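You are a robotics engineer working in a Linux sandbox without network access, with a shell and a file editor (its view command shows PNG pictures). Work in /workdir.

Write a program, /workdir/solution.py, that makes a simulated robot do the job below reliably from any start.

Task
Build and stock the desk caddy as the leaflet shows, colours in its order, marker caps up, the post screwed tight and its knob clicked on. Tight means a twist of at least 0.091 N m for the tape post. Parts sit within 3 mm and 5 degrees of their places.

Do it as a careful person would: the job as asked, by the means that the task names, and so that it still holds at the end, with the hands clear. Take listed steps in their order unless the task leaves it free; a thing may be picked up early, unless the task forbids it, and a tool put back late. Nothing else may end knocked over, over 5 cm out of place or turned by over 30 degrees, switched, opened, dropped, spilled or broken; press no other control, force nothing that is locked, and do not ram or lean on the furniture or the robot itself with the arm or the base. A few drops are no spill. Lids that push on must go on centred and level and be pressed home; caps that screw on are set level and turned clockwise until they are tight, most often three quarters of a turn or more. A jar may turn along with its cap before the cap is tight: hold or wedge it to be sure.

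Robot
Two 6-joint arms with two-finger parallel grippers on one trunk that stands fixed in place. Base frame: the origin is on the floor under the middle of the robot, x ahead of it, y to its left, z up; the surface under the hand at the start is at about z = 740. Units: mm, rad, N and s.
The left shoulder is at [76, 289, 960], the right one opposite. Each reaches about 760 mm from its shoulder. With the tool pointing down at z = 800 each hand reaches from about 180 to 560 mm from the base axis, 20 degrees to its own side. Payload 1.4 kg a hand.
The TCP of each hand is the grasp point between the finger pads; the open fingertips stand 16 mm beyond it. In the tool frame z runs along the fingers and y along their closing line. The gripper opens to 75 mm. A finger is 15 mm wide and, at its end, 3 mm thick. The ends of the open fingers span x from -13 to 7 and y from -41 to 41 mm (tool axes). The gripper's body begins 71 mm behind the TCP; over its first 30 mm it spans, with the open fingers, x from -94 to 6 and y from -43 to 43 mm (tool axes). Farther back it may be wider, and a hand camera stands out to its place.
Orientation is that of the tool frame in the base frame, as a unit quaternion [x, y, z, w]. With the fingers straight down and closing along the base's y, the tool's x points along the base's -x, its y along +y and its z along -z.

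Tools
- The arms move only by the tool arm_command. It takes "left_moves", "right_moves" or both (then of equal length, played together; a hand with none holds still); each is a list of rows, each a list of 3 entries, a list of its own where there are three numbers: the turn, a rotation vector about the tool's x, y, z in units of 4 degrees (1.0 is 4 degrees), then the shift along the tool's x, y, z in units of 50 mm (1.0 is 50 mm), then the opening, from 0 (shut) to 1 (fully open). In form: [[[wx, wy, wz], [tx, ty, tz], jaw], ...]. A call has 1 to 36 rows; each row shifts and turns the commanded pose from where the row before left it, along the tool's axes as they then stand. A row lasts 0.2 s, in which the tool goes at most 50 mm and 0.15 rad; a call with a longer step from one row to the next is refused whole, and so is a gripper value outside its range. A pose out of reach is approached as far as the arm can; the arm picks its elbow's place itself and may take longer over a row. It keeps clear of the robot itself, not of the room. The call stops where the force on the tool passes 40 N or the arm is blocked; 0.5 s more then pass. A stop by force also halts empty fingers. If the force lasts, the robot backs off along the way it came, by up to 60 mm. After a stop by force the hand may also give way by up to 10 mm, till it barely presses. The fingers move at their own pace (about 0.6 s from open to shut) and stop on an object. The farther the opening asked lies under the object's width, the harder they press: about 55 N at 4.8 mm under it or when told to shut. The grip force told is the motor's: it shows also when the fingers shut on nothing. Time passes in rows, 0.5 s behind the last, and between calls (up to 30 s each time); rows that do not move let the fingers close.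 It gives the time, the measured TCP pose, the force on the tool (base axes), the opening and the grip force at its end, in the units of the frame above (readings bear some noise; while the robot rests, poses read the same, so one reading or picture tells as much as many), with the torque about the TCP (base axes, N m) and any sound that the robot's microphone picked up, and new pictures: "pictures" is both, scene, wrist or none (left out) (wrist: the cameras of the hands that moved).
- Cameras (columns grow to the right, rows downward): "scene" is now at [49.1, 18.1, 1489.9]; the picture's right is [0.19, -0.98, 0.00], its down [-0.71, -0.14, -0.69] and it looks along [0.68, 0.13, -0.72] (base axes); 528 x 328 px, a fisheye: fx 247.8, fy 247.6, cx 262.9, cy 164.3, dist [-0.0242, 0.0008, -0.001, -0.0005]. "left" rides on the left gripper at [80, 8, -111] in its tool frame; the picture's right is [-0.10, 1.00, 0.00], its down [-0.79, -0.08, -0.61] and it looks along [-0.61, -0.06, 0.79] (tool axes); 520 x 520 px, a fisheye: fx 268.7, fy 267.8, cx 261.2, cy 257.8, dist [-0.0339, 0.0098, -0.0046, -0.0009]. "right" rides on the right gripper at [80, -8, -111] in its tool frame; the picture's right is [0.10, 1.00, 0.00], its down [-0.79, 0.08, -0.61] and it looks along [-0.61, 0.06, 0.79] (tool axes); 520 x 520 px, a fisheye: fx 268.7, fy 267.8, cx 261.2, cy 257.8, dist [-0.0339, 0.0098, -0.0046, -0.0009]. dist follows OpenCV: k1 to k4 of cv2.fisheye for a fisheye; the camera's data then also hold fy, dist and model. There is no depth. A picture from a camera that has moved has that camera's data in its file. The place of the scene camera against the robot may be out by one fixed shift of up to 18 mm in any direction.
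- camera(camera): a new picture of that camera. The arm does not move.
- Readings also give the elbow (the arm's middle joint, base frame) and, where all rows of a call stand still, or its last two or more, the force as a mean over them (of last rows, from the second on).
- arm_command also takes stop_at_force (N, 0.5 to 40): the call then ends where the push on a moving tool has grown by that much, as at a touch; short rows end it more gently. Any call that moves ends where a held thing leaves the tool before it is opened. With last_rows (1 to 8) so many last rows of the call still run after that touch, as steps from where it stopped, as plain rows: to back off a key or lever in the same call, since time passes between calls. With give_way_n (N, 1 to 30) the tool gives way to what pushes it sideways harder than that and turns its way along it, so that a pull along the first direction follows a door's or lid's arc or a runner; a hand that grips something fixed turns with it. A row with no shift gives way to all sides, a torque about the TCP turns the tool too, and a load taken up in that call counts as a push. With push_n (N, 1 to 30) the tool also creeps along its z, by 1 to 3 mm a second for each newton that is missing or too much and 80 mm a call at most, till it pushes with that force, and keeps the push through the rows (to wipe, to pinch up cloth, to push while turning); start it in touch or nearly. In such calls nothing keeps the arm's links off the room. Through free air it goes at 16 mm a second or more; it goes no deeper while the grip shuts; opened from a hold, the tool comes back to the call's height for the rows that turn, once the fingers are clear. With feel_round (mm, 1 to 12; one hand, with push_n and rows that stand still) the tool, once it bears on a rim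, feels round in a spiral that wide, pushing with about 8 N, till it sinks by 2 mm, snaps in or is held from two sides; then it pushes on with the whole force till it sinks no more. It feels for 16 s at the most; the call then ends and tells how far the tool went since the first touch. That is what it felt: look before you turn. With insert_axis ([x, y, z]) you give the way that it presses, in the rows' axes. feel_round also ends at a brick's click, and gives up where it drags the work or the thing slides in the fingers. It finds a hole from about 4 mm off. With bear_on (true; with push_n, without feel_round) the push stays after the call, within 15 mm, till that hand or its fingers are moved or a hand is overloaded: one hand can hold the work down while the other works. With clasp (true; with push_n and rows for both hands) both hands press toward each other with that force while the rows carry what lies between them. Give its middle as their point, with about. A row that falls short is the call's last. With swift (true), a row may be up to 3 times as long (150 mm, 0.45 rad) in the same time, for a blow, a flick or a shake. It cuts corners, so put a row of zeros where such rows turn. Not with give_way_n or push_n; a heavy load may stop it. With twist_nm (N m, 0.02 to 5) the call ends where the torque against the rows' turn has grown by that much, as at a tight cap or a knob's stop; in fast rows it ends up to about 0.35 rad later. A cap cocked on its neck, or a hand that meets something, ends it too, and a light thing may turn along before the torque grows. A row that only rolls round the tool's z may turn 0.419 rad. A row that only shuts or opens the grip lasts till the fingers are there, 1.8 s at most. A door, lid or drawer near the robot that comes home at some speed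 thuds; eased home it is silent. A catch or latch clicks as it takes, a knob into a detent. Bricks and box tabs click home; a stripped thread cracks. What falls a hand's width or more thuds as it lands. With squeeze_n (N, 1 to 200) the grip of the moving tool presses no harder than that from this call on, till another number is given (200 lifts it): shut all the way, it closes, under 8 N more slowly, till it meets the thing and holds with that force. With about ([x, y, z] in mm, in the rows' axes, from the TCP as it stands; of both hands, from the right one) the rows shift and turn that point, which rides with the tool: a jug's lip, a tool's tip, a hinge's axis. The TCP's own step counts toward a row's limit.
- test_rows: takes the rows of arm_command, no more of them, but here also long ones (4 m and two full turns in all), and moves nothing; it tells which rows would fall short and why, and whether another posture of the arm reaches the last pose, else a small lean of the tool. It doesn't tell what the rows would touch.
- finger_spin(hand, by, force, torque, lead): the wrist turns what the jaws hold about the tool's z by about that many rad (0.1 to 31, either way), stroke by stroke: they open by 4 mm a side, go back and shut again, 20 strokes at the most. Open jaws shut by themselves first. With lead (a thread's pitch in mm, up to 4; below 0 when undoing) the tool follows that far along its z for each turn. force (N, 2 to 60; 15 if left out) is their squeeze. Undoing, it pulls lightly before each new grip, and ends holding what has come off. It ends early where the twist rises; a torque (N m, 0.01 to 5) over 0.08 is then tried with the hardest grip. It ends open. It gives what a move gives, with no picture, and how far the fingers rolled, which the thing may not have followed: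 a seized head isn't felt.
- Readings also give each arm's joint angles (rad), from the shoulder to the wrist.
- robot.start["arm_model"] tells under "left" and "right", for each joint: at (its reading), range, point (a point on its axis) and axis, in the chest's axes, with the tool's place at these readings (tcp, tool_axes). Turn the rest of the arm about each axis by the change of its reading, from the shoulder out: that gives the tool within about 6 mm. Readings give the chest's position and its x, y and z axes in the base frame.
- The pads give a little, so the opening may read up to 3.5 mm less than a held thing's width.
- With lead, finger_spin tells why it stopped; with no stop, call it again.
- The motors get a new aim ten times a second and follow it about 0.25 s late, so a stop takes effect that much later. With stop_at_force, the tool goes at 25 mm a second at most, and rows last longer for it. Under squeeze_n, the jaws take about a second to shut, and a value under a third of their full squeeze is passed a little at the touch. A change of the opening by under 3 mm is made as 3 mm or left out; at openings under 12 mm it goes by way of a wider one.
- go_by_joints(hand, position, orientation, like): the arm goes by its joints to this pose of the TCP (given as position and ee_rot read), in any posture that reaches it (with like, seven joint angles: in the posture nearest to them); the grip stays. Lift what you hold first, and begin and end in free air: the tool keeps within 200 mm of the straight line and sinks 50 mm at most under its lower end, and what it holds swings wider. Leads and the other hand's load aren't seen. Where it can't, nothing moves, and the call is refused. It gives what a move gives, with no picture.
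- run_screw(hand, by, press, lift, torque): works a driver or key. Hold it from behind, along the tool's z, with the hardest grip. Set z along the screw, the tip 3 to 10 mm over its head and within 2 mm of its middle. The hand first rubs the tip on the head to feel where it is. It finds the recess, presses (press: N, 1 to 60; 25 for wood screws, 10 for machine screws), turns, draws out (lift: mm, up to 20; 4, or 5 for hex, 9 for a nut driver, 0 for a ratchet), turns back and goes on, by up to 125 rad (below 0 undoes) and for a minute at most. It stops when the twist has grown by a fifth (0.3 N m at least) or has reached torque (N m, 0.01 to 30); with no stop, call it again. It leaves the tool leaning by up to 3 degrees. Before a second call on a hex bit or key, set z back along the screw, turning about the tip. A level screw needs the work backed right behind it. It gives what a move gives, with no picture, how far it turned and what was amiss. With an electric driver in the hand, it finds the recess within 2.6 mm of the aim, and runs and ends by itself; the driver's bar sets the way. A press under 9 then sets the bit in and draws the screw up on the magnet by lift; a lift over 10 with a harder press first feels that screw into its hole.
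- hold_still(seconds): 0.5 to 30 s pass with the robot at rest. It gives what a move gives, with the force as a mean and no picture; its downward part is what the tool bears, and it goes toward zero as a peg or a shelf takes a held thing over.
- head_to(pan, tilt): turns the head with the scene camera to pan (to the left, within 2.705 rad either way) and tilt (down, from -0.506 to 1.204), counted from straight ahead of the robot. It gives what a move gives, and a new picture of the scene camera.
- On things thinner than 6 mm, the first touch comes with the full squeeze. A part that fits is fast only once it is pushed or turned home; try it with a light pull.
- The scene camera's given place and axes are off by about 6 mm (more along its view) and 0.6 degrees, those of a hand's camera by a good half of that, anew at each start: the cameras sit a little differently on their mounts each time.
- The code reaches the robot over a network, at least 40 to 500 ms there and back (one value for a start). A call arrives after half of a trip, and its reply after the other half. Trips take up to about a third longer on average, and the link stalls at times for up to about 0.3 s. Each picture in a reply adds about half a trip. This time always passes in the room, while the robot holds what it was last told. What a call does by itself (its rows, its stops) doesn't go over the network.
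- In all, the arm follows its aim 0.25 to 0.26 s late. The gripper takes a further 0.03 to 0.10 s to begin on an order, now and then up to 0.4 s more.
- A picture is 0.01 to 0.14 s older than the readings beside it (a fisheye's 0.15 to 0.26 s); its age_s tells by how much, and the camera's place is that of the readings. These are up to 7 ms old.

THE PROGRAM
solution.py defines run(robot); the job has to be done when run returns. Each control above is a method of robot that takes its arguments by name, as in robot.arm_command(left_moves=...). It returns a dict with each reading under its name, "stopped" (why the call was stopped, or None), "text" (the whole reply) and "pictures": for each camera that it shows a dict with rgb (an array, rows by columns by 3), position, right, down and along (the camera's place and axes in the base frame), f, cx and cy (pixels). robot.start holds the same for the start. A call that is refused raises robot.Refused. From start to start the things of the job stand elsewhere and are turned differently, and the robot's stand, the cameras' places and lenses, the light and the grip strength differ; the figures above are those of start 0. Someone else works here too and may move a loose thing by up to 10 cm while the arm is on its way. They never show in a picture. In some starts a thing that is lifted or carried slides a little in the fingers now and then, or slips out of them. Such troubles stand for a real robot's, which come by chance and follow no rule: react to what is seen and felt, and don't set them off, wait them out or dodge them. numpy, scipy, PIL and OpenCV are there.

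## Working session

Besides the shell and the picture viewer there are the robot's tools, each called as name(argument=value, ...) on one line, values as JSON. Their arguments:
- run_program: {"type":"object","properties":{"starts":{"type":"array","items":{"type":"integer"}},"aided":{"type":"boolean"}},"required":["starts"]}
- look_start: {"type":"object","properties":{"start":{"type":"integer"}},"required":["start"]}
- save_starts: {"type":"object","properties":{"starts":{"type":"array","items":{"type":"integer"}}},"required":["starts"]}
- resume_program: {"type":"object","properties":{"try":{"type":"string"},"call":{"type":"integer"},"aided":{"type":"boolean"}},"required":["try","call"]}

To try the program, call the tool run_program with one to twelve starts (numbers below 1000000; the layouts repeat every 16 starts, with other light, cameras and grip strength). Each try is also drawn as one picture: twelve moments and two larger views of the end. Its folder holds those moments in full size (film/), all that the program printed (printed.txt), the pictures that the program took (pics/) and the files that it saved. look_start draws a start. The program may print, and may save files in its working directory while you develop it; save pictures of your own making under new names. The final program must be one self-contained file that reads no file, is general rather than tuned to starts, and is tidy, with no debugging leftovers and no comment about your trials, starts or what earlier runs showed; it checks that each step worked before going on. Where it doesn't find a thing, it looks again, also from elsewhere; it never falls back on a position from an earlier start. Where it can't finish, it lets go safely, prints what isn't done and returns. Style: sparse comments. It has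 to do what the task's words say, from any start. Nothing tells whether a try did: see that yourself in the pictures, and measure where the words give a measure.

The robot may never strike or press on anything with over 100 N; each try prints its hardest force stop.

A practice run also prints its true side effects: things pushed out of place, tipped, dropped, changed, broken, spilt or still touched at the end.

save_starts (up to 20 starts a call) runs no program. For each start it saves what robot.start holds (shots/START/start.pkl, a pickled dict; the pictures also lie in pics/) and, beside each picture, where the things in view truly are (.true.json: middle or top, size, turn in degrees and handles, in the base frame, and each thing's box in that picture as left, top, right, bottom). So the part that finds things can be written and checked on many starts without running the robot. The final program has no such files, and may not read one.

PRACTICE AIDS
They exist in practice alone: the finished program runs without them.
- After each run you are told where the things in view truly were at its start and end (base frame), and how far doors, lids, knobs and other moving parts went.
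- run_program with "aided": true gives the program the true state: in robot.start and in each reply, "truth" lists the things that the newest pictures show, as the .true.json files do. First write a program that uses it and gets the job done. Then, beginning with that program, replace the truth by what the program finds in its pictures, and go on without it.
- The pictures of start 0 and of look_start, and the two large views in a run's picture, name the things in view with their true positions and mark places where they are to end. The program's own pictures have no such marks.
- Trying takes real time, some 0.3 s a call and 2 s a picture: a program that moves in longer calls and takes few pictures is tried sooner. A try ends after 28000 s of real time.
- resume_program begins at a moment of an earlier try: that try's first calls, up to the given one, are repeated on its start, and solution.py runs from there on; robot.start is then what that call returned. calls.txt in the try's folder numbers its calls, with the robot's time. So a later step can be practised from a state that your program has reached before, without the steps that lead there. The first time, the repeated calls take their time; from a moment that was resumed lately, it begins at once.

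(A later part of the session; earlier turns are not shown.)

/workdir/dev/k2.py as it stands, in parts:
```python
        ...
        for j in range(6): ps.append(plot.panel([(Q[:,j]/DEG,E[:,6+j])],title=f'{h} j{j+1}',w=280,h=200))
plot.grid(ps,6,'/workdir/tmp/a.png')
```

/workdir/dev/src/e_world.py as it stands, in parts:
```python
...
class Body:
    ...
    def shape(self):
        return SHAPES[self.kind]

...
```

run_program(starts=[14])

```text
start 14: the program ran to its end; ended at 381 s after 169 calls; force stops 0; side effects: none; picture: runs/014_start14/film.png
truly, at the start (base frame, mm): caddy base middle [464.0, 97.0, 753.0], turned -101.0 degrees; long caddy wall middle [298.0, 74.0, 772.0], turned -85.0 degrees; long caddy wall middle [340.0, 77.0, 772.0], turned -85.0 degrees; caddy cross wall middle [519.0, 412.0, 777.0], turned -38.0 degrees; caddy cross wall middle [496.0, 382.0, 777.0], turned -38.0 degrees; caddy cross wall middle [473.0, 353.0, 777.0], turned -38.0 degrees; caddy cross wall middle [449.0, 323.0, 777.0], turned -38.0 degrees; marker plate middle [329.0, 405.0, 748.0], turned -171.0 degrees; red felt marker middle [496.0, -200.0, 805.0], turned -101.0 degrees; blue felt marker middle [513.0, -110.0, 805.0], turned -101.0 degrees; green felt marker middle [504.0, -155.0, 805.0], turned -101.0 degrees; yellow memo block middle [339.0, 230.0, 779.0], turned 161.0 degrees; pink memo block middle [255.0, 282.0, 779.0], turned 170.0 degrees; purple tape roll middle [345.0, -190.0, 747.0], turned 10.0 degrees; orange tape roll middle [413.0, -197.0, 747.0], turned -175.0 degrees; black tape roll middle [397.0, -118.0, 747.0], turned 152.0 degrees
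truly, at the end (base frame, mm): caddy base middle [464.0, 97.0, 753.0], turned -101.0 degrees; long caddy wall middle [298.0, 75.0, 772.0], turned -85.0 degrees; long caddy wall middle [496.0, 128.0, 775.0], turned -101.0 degrees; caddy cross wall middle [455.0, 50.0, 787.0], turned -3.0 degrees; caddy cross wall middle [488.0, 213.0, 787.0], turned -11.0 degrees; caddy cross wall middle [482.0, 185.0, 787.0], turned -12.0 degrees; caddy cross wall middle [477.0, 157.0, 787.0], turned -13.0 degrees; marker plate middle [460.0, 106.0, 762.0], turned 77.0 degrees; red felt marker middle [496.0, -200.0, 805.0], turned -101.0 degrees; blue felt marker middle [513.0, -110.0, 805.0], turned -101.0 degrees; green felt marker middle [504.0, -155.0, 805.0], turned -101.0 degrees; yellow memo block middle [339.0, 230.0, 779.0], turned 161.0 degrees; pink memo block middle [255.0, 282.0, 779.0], turned 170.0 degrees; purple tape roll middle [345.0, -190.0, 747.0], turned 10.0 degrees; orange tape roll middle [413.0, -197.0, 747.0], turned -175.0 degrees; black tape roll middle [397.0, -118.0, 747.0], turned 152.0 degrees
```

```bash
cd /workdir/runs/014_start14; cut -c1-170 log.txt
```

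```text
[23] === checkpoint 1
[23] fetch long wall left 1.80 0.00
[25]   pick look long wall <e0.82 c0.42 s0.74 n314>
[27]   pick look long wall <e0.88 c0.41 s0.69 n292>
[28]   at grasp (0.1 -0.3 0.2 0.1 0.2 -0.1)
[29]   width 4.00 grip 53.40
[31]   held <e0.88 c0.84 s0.58 n245> width 4.00 (-0.4 0.2 0.0 0.1 -0.2 -0.2)
[33]   approach <e0.90 c0.80 s0.58 n247> <e0.97 c0.52 s0.57 n358> (-0.5 0.9 21.4 -0.6 -0.1 -0.1)
[35]   approach <e0.92 c0.89 s0.59 n248> <e0.99 c0.61 s0.54 n336> (0.3 -0.7 -1.5 -0.4 -0.1 -0.1)
[36]   ready (0.3 -0.5 -2.2 -0.2 -0.1 0.1)
[37]   corner (-4.0 0.1 5.2 -0.1 3.3 0.1) force (5.9 -3.1 -0.7)
[38]   level (-0.1 -0.2 -1.3 -0.1 0.4 -0.1) force (1.2 -1.5 2.8)
[39]   seen (0.4 0.3 -1.5 -0.1 -0.1 -0.3) force (-0.6 -0.6 2.1)
[43]   released <e0.84 c0.46 s0.91 n285> (0.5 0.2 -1.1 -0.7 -0.2 -0.1)
[43] === checkpoint 2
[43] fetch long wall left 1.80 0.00
[45]   pick look long wall <e0.80 c0.38 s0.74 n314>
[47]   pick look long wall <e0.84 c0.44 s0.69 n293>
[48]   at grasp (0.4 0.1 -1.0 -0.0 0.0 -0.1)
[49]   width 4.00 grip 52.30
[50] STOPPED stopped in row 5 (left hand): the held thing left the tool; the commanded pose is now the measured one
[51]   held <e0.46 c0.58 s0.61 n244> width 0.00 (0.0 0.5 4.0 0.2 -4.5 0.9)
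[54]   approach <e0.31 c0.00 s0.66 n231 NO> <e0.86 c0.45 s0.46 n286> (-2.2 0.2 19.7 -0.2 -0.2 0.0)
[56]   approach <e0.32 c0.00 s0.66 n229 NO> <e0.92 c0.55 s0.46 n288> (-0.0 -0.0 -0.6 -0.1 -0.0 -0.1)
[57]   ready (-0.7 -2.2 -2.2 -0.3 0.0 0.1)
[58]   corner (-3.7 0.6 5.7 0.3 3.4 0.1) force (4.0 -1.8 -0.6)
[59]   level (0.5 -0.6 -5.5 -0.1 0.1 -0.2) force (-4.9 1.6 0.2)
[60]   seen (2.0 0.1 -9.7 -1.1 -0.8 -0.5) force (-5.0 1.7 0.8)
[64]   released <e0.71 c0.00 s0.75 n204> (-0.7 1.0 0.2 -0.9 -0.5 0.1)
[64] === checkpoint 3
[64] fetch cross wall left 1.86 0.00
[66]   pick look cross wall <e0.78 c0.56 s0.61 n130>
[68]   pick look cross wall <e0.82 c0.54 s0.61 n130>
[69]   at grasp (0.2 0.1 -0.9 -0.2 0.0 0.2)
[70]   width 4.00 grip 52.60
[72]   held <e0.85 c0.34 s0.50 n107> width 4.00 (-0.9 0.0 -0.1 0.3 0.2 -0.3)
[74]   approach <e0.81 c0.50 s0.56 n119> <e0.96 c0.84 s0.66 n496> (-3.2 -3.9 20.8 -0.5 0.7 0.2)
[76]   approach <e0.83 c0.50 s0.51 n108> <e0.97 c0.83 s0.66 n499> (0.4 0.2 2.7 -0.3 -0.2 0.2)
[77]   ready (-0.6 0.3 -2.2 0.1 0.1 0.1)
[78]   entry 50.8 (-0.9 0.2 39.4 -0.1 0.3 0.1) force (3.5 -0.4 1.0)
[79]   entry 25.6 (-0.2 0.3 16.5 -0.0 0.0 0.3) force (2.1 -0.3 1.2)
[80]   down (0.8 0.5 -0.8 -0.1 -0.3 0.1) force (1.6 -0.4 3.9)
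[81]   seen (1.2 -0.6 0.1 -0.1 -1.4 0.0) force (0.6 -0.1 4.6)
[85]   released <e0.88 c0.67 s0.57 n122> (0.2 -0.3 0.3 0.1 0.2 0.2)
[85] === checkpoint 4
[85] fetch cross wall left 1.86 0.00
[87]   pick look cross wall <e0.85 c0.40 s0.70 n107>
[89]   pick look cross wall <e0.84 c0.37 s0.61 n130>
[90]   at grasp (0.7 0.7 0.3 -0.1 -0.1 -0.0)
[91]   width 4.00 grip 53.20
[93]   held <e0.71 c0.23 s0.50 n107> width 4.00 (-1.4 -0.0 -1.4 0.2 0.4 -0.3)
[95]   approach <e0.89 c0.50 s0.50 n107> <e0.98 c0.80 s0.65 n482> (-1.5 -0.1 22.4 -0.3 -0.1 0.0)
[97]   approach <e0.85 c0.67 s0.50 n107> <e0.97 c0.81 s0.64 n475> (-0.2 0.1 -1.5 -0.2 0.1 0.1)
[98]   ready (-1.5 -0.2 -1.3 -0.1 0.3 0.0)
[99]   entry 50.8 (2.5 0.0 46.4 -0.2 -0.6 -0.2) force (5.7 -1.1 1.0)
[100]   entry 25.6 (1.2 0.4 19.4 -0.3 -0.1 -0.0) force (1.9 -1.0 2.4)
[101]   down (0.3 0.4 -1.4 -0.2 0.1 0.2) force (1.3 0.6 4.2)
[102]   seen (1.0 -0.2 -0.0 -0.2 -1.0 0.3) force (1.2 -0.4 5.2)
[106]   released <e0.92 c0.68 s0.58 n123> (0.0 0.1 -0.1 0.3 0.0 0.5)
[106] === checkpoint 5
[106] fetch cross wall left 1.86 0.00
[108]   pick look cross wall <e0.80 c0.40 s0.63 n130>
[110]   pick look cross wall <e0.82 c0.33 s0.61 n130>
[111]   at grasp (-0.2 0.5 0.1 -0.1 -0.1 -0.2)
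[112]   width 4.00 grip 52.60
[114]   held <e0.78 c0.35 s0.50 n107> width 4.00 (-0.3 -0.0 -1.5 0.2 0.2 -0.2)
[116]   approach <e0.89 c0.50 s0.50 n107> <e0.90 c0.78 s0.62 n466> (0.5 -0.6 23.3 -0.2 -0.1 0.0)
[118]   approach <e0.88 c0.64 s0.50 n107> <e0.95 c0.81 s0.60 n446> (0.8 -0.3 -1.3 -0.1 0.2 0.1)
[119]   ready (0.6 -0.3 -1.4 -0.1 0.2 0.0)
[120]   entry 50.8 (0.3 -0.4 43.8 -0.3 -0.1 -0.0) force (3.0 -1.8 -0.8)
[121]   entry 25.6 (0.6 0.2 18.7 -0.2 -0.3 0.1) force (1.8 -1.0 0.4)
[122]   down (0.3 -0.0 -1.2 -0.2 0.0 0.0) force (3.0 -1.4 4.3)
[123]   seen (0.9 -0.4 0.0 -0.3 -0.6 0.0) force (2.1 -0.5 4.8)
[127]   released <e0.93 c0.77 s0.58 n123> (-0.0 -0.0 0.0 0.6 -0.2 0.1)
[127] === checkpoint 6
[127] fetch cross wall left 1.80 10.00
[129]   pick look cross wall <e0.80 c0.69 s0.61 n129>
[131]   pick look cross wall <e0.75 c0.61 s0.61 n129>
[132]   at grasp (0.6 -0.8 3.3 0.3 0.2 0.1)
[133]   width 4.00 grip 53.20
[135]   held <e0.77 c0.29 s0.51 n109> width 4.00 (0.1 0.0 -2.7 0.0 -0.1 -0.2)
[137]   approach <e0.80 c0.50 s0.57 n120> <e0.95 c0.65 s0.56 n418> (-1.4 -3.5 18.6 -0.1 -0.2 -0.3)
[139]   approach <e0.78 c0.62 s0.52 n110> <e0.95 c0.68 s0.56 n417> (0.7 -0.5 -1.1 -0.2 -0.1 0.2)
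[140]   ready (-0.9 0.7 -0.5 0.1 0.2 -0.2)
[141]   entry 50.8 (-0.2 0.0 44.0 -0.1 -0.2 0.1) force (2.8 -1.6 -0.5)
[142]   entry 25.6 (-0.7 -0.0 17.4 0.0 0.1 0.1) force (-2.5 3.1 0.0)
[143]   down (-0.3 -0.9 0.6 -0.0 -0.1 -0.2) force (0.8 -0.7 6.2)
[144]   seen (0.6 -0.2 0.3 0.1 -1.0 0.0) force (0.3 -1.1 5.6)
[148]   released <e0.88 c0.55 s0.56 n120> (-0.3 -0.1 -0.3 0.2 -0.0 -0.1)
[148] === checkpoint 7
[148] fetch plate left 1.86 0.00
[150]   pick look plate <e0.92 c0.76 s1.00 n213>
[152]   pick look plate <e0.90 c0.66 s1.00 n213>
[153]   at grasp (0.3 -0.8 2.7 0.1 0.0 0.1)
[154]   width 54.50 grip 31.10
[156]   held <e0.91 c0.43 s0.86 n183> width 54.50 (-1.3 0.1 -3.7 0.1 0.0 -0.4)
[158]   approach <e0.86 c0.29 s0.85 n182> <e0.92 c0.48 s0.23 n144> (-0.3 0.6 20.7 -0.2 0.2 0.2)
[160]   approach <e0.86 c0.28 s0.86 n183> <e0.91 c0.29 s0.27 n167> (0.5 -1.6 -1.8 -0.2 0.2 -0.0)
[161]   ready (0.5 -1.4 -1.5 -0.1 -0.1 -0.0)
[162]   entry 21.3 (1.7 0.9 20.0 0.5 -0.3 0.2) force (-4.3 3.0 2.3)
[163]   entry 12 (2.6 1.6 17.9 0.8 -0.5 0.0) force (-0.5 1.2 5.2)
[164]   down (2.2 2.0 13.3 0.9 -0.4 -0.0) force (1.3 0.1 8.5)
[165]   seen (3.0 2.1 12.9 1.0 -9.3 0.1) force (1.2 -1.0 9.0)
[169]   released <e0.21 c0.02 s0.77 n163 NO> (0.0 -0.0 0.0 0.0 0.0 -0.0)
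[169] === checkpoint 8
```

View /workdir/runs/014_start14/film.png

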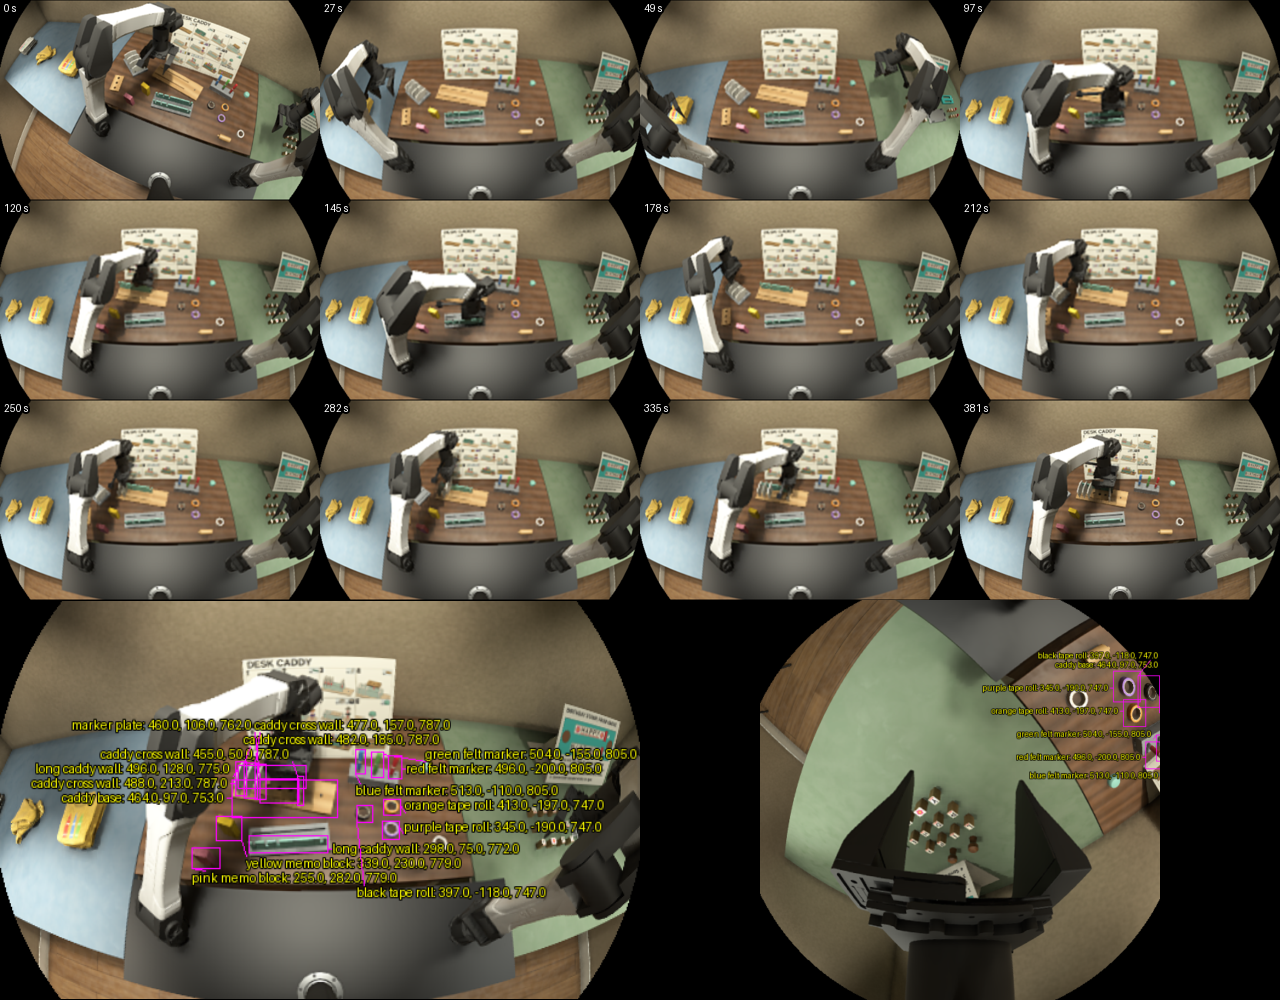

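```bash
cd /workdir/dev; cat > ov.py <<'E'
import sys,cv2,numpy as np,glob
d=glob.glob(f'/workdir/runs/{int(sys.argv[1]):03d}_*')[0]
if len(sys.argv)>2 and sys.argv[2][0]=='s': d=glob.glob(f'/workdir/runs/{int(sys.argv[1]):03d}_start{sys.argv.pop(2)[1:]}')[0]
ims=[]
for a in sys.argv[2:]:
    full=a.endswith('f'); im=cv2.imread(f'{d}/ov/{int(a.rstrip("f")):04d}.jpg')
    im=cv2.resize(im,(640,640*im.shape[0]//im.shape[1]),interpolation=cv2.INTER_AREA) if full or im.shape[0]!=1040 else im[260:900,200:840]
    im=np.ascontiguousarray(np.pad(im,((0,640-im.shape[0]),(0,0),(0,0)))); cv2.putText(im,a,(5,20),0,0.7,(0,255,255),2); ims.append(im)
n=min(3,len(ims)) if len(ims)!=4 else 2
while len(ims)%n: ims.append(ims[0]*0)
cv2.imwrite('/workdir/tmp/a.png',np.vstack([np.hstack(ims[i:i+n]) for i in range(0,len(ims),n)]))
E
python ov.py 14 35 51 76 152 156 160
```

```text
(no output)
```

View /workdir/tmp/a.png

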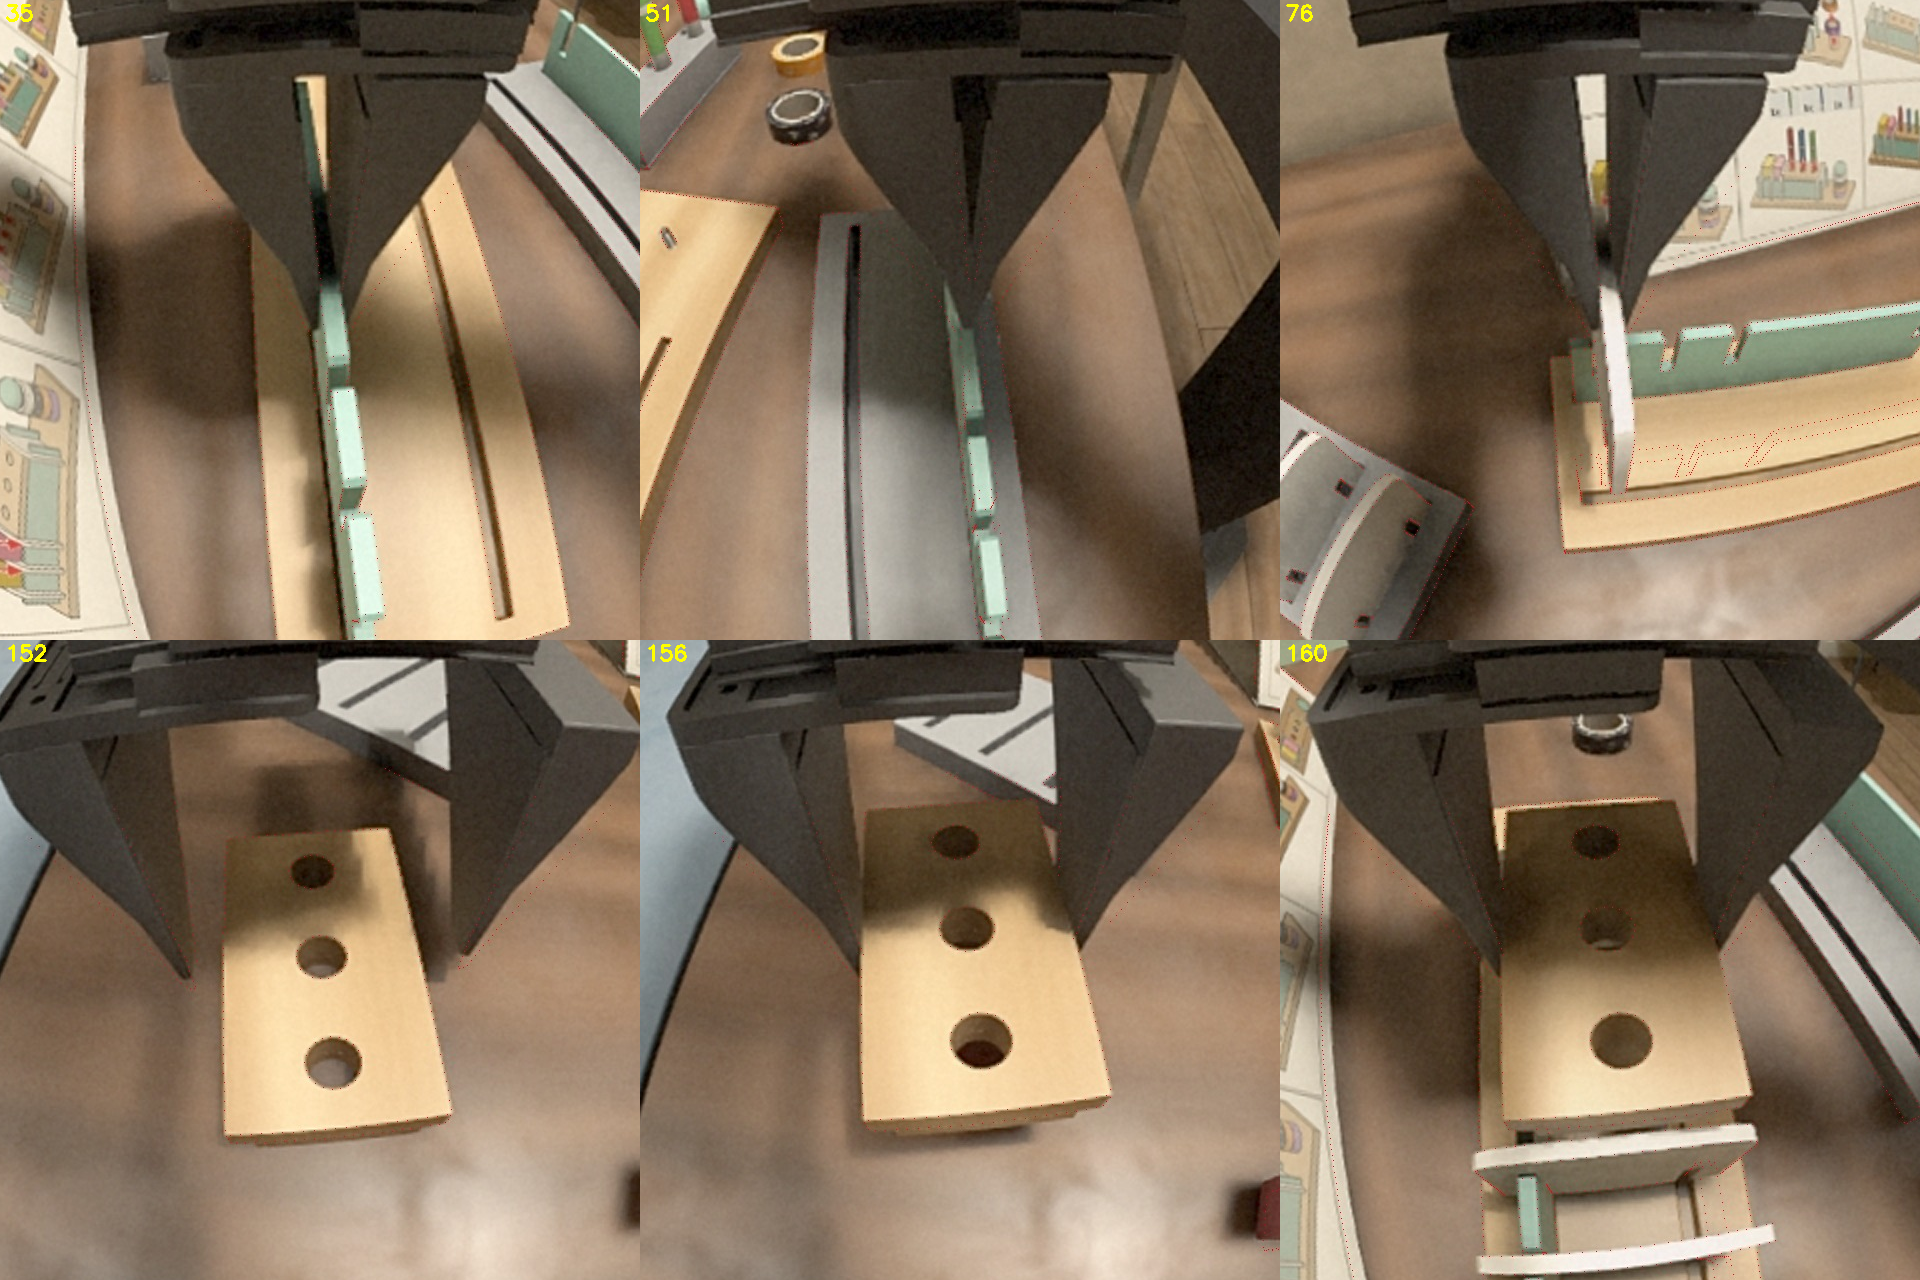

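```bash
cd /workdir; ls; ls dev dev/src; wc -l dev/src/*.py; cat solution.py; cat dev/lib.py
```

```text
dev
pics
runs
shots
solution.py
start0
tmp
dev:
__pycache__
ba.py
dv.py
explib.py
f1.py
k2.py
k3.py
k4.py
kfit.py
kin.py
lib.py
m1.py
m2.py
m3.py
old_geom.py
ov.py
plot.py
run16.sh
shp.py
src
t1.py
t2.py
t3.py
t4.py
t5.py
t6.py
util.py

dev/src:
a_geom.py
b_parts.py
c_kin.py
d_picture.py
e_world.py
f_arm.py
g_search.py
h_plan.py
i_rig.py
j_job.py
  263 dev/src/a_geom.py
  153 dev/src/b_parts.py
   66 dev/src/c_kin.py
  120 dev/src/d_picture.py
  269 dev/src/e_world.py
  139 dev/src/f_arm.py
  125 dev/src/g_search.py
  168 dev/src/h_plan.py
  124 dev/src/i_rig.py
  182 dev/src/j_job.py
 1609 total
import sys; sys.path.insert(0,'/workdir/dev')
from lib import *
def run(robot):
    job,first=begin(robot)
    for i,step in list(enumerate(job.steps()))[first:]:
        step(); checkpoint(job,i+1)
import sys,glob,pickle,time,os
sys.path.insert(0,'/workdir/dev')
for _f in sorted(glob.glob('/workdir/dev/src/*.py')): exec(compile(open(_f).read(),_f,'exec'))
from PIL import Image
np.set_printoptions(precision=2,suppress=True,linewidth=200)
def save(im,path): Image.fromarray(np.clip(np.asarray(im),0,255).astype(np.uint8)).save(path)
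def tile(ims,n):
    ims=list(ims); h=max(i.shape[0] for i in ims); w=max(i.shape[1] for i in ims)
    ims=[np.pad(i,((0,h-i.shape[0]),(0,w-i.shape[1]),(0,0))) for i in ims]
    while len(ims)%n: ims.append(ims[0]*0)
    return np.vstack([np.hstack(ims[i:i+n]) for i in range(0,len(ims),n)])
def survey_log(s): return pickle.load(open(glob.glob(f'/workdir/runs/01[01]_start{s}')[0]+'/log.pkl','rb'))
def draw(world,pic,bodies=None,k=2,gam=0.7,box=None,col=(255,0,0)):
    im=cv2.resize((255*(pic.rgb/255.)**gam).astype(np.uint8),None,fx=k,fy=k,interpolation=cv2.INTER_CUBIC)
    if bodies is None:
        bodies=world.present()+[f for a in world.arms if a.camera is pic.camera for f in a.fingers]
    for o in (world.outlines(pic,bodies) if bodies else []):
        for u in (o.uv+.5)*k-.5: cv2.circle(im,(int(round(u[0])),int(round(u[1]))),1 if k>3 else 0,col,-1)
    if box is not None: im=im[max(0,int(box[1]*k)):int(box[3]*k),max(0,int(box[0]*k)):int(box[2]*k)]
    return np.ascontiguousarray(np.rot90(im,2)) if pic.rgb.shape[0]==520 else im
def truth_of(r):
    T={}
    for t in r.get('truth',[]): T.setdefault(t['name'],[]).append(t)
    return T
def tpose(ts,z=740):
    c=np.mean([t['centre'] for t in ts],0); return flat(c[0],c[1],z,ts[0]['yaw']*DEG)
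# ---- dev harness
LOG={'f':None,'n':0,'calls':0}
def note(*a):
    if LOG['f']: print('[%d]'%LOG['calls'],*[fmt(x) for x in a],file=LOG['f'],flush=True)
def fmt(x):
    if isinstance(x,Match): return '<e%.2f c%.2f s%.2f n%d%s>'%(x.edges,x.colour,x.share,x.count,'' if x.fits else ' NO')
    if isinstance(x,(float,np.floating)): return '%.2f'%x
    if isinstance(x,np.ndarray): return '('+' '.join('%.1f'%v for v in x.ravel())+')'
    return x
def show(job,pic):
    if LOG['f']:
        cv2.imwrite('ov/%04d.jpg'%LOG['calls'],draw(job.world,pic,k=2)[...,::-1],[cv2.IMWRITE_JPEG_QUALITY,92])
class Counted:
    def __init__(s,robot): s.r=robot; s.start=robot.start; s.Refused=robot.Refused; s.last=robot.start
    def __getattr__(s,n):
        def f(**k):
            LOG['calls']+=1; s.last=getattr(s.r,n)(**k); return s.last
        return f
def checkpoint(job,tag):
    r,job.robot=job.robot,None; pickle.dump((LOG['calls'],tag,job),open('ck_%04d.pkl'%LOG['calls'],'wb')); job.robot=r; note('=== checkpoint',tag)
def begin(robot,ck=None):
    LOG['f']=open('log.txt','w'); LOG['calls']=0; os.makedirs('ov',exist_ok=True); robot=Counted(robot)
    if ck is None: return Job(robot),0
    LOG['calls'],tag,job=pickle.load(open(ck,'rb')); job.robot=robot; return job,tag
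```

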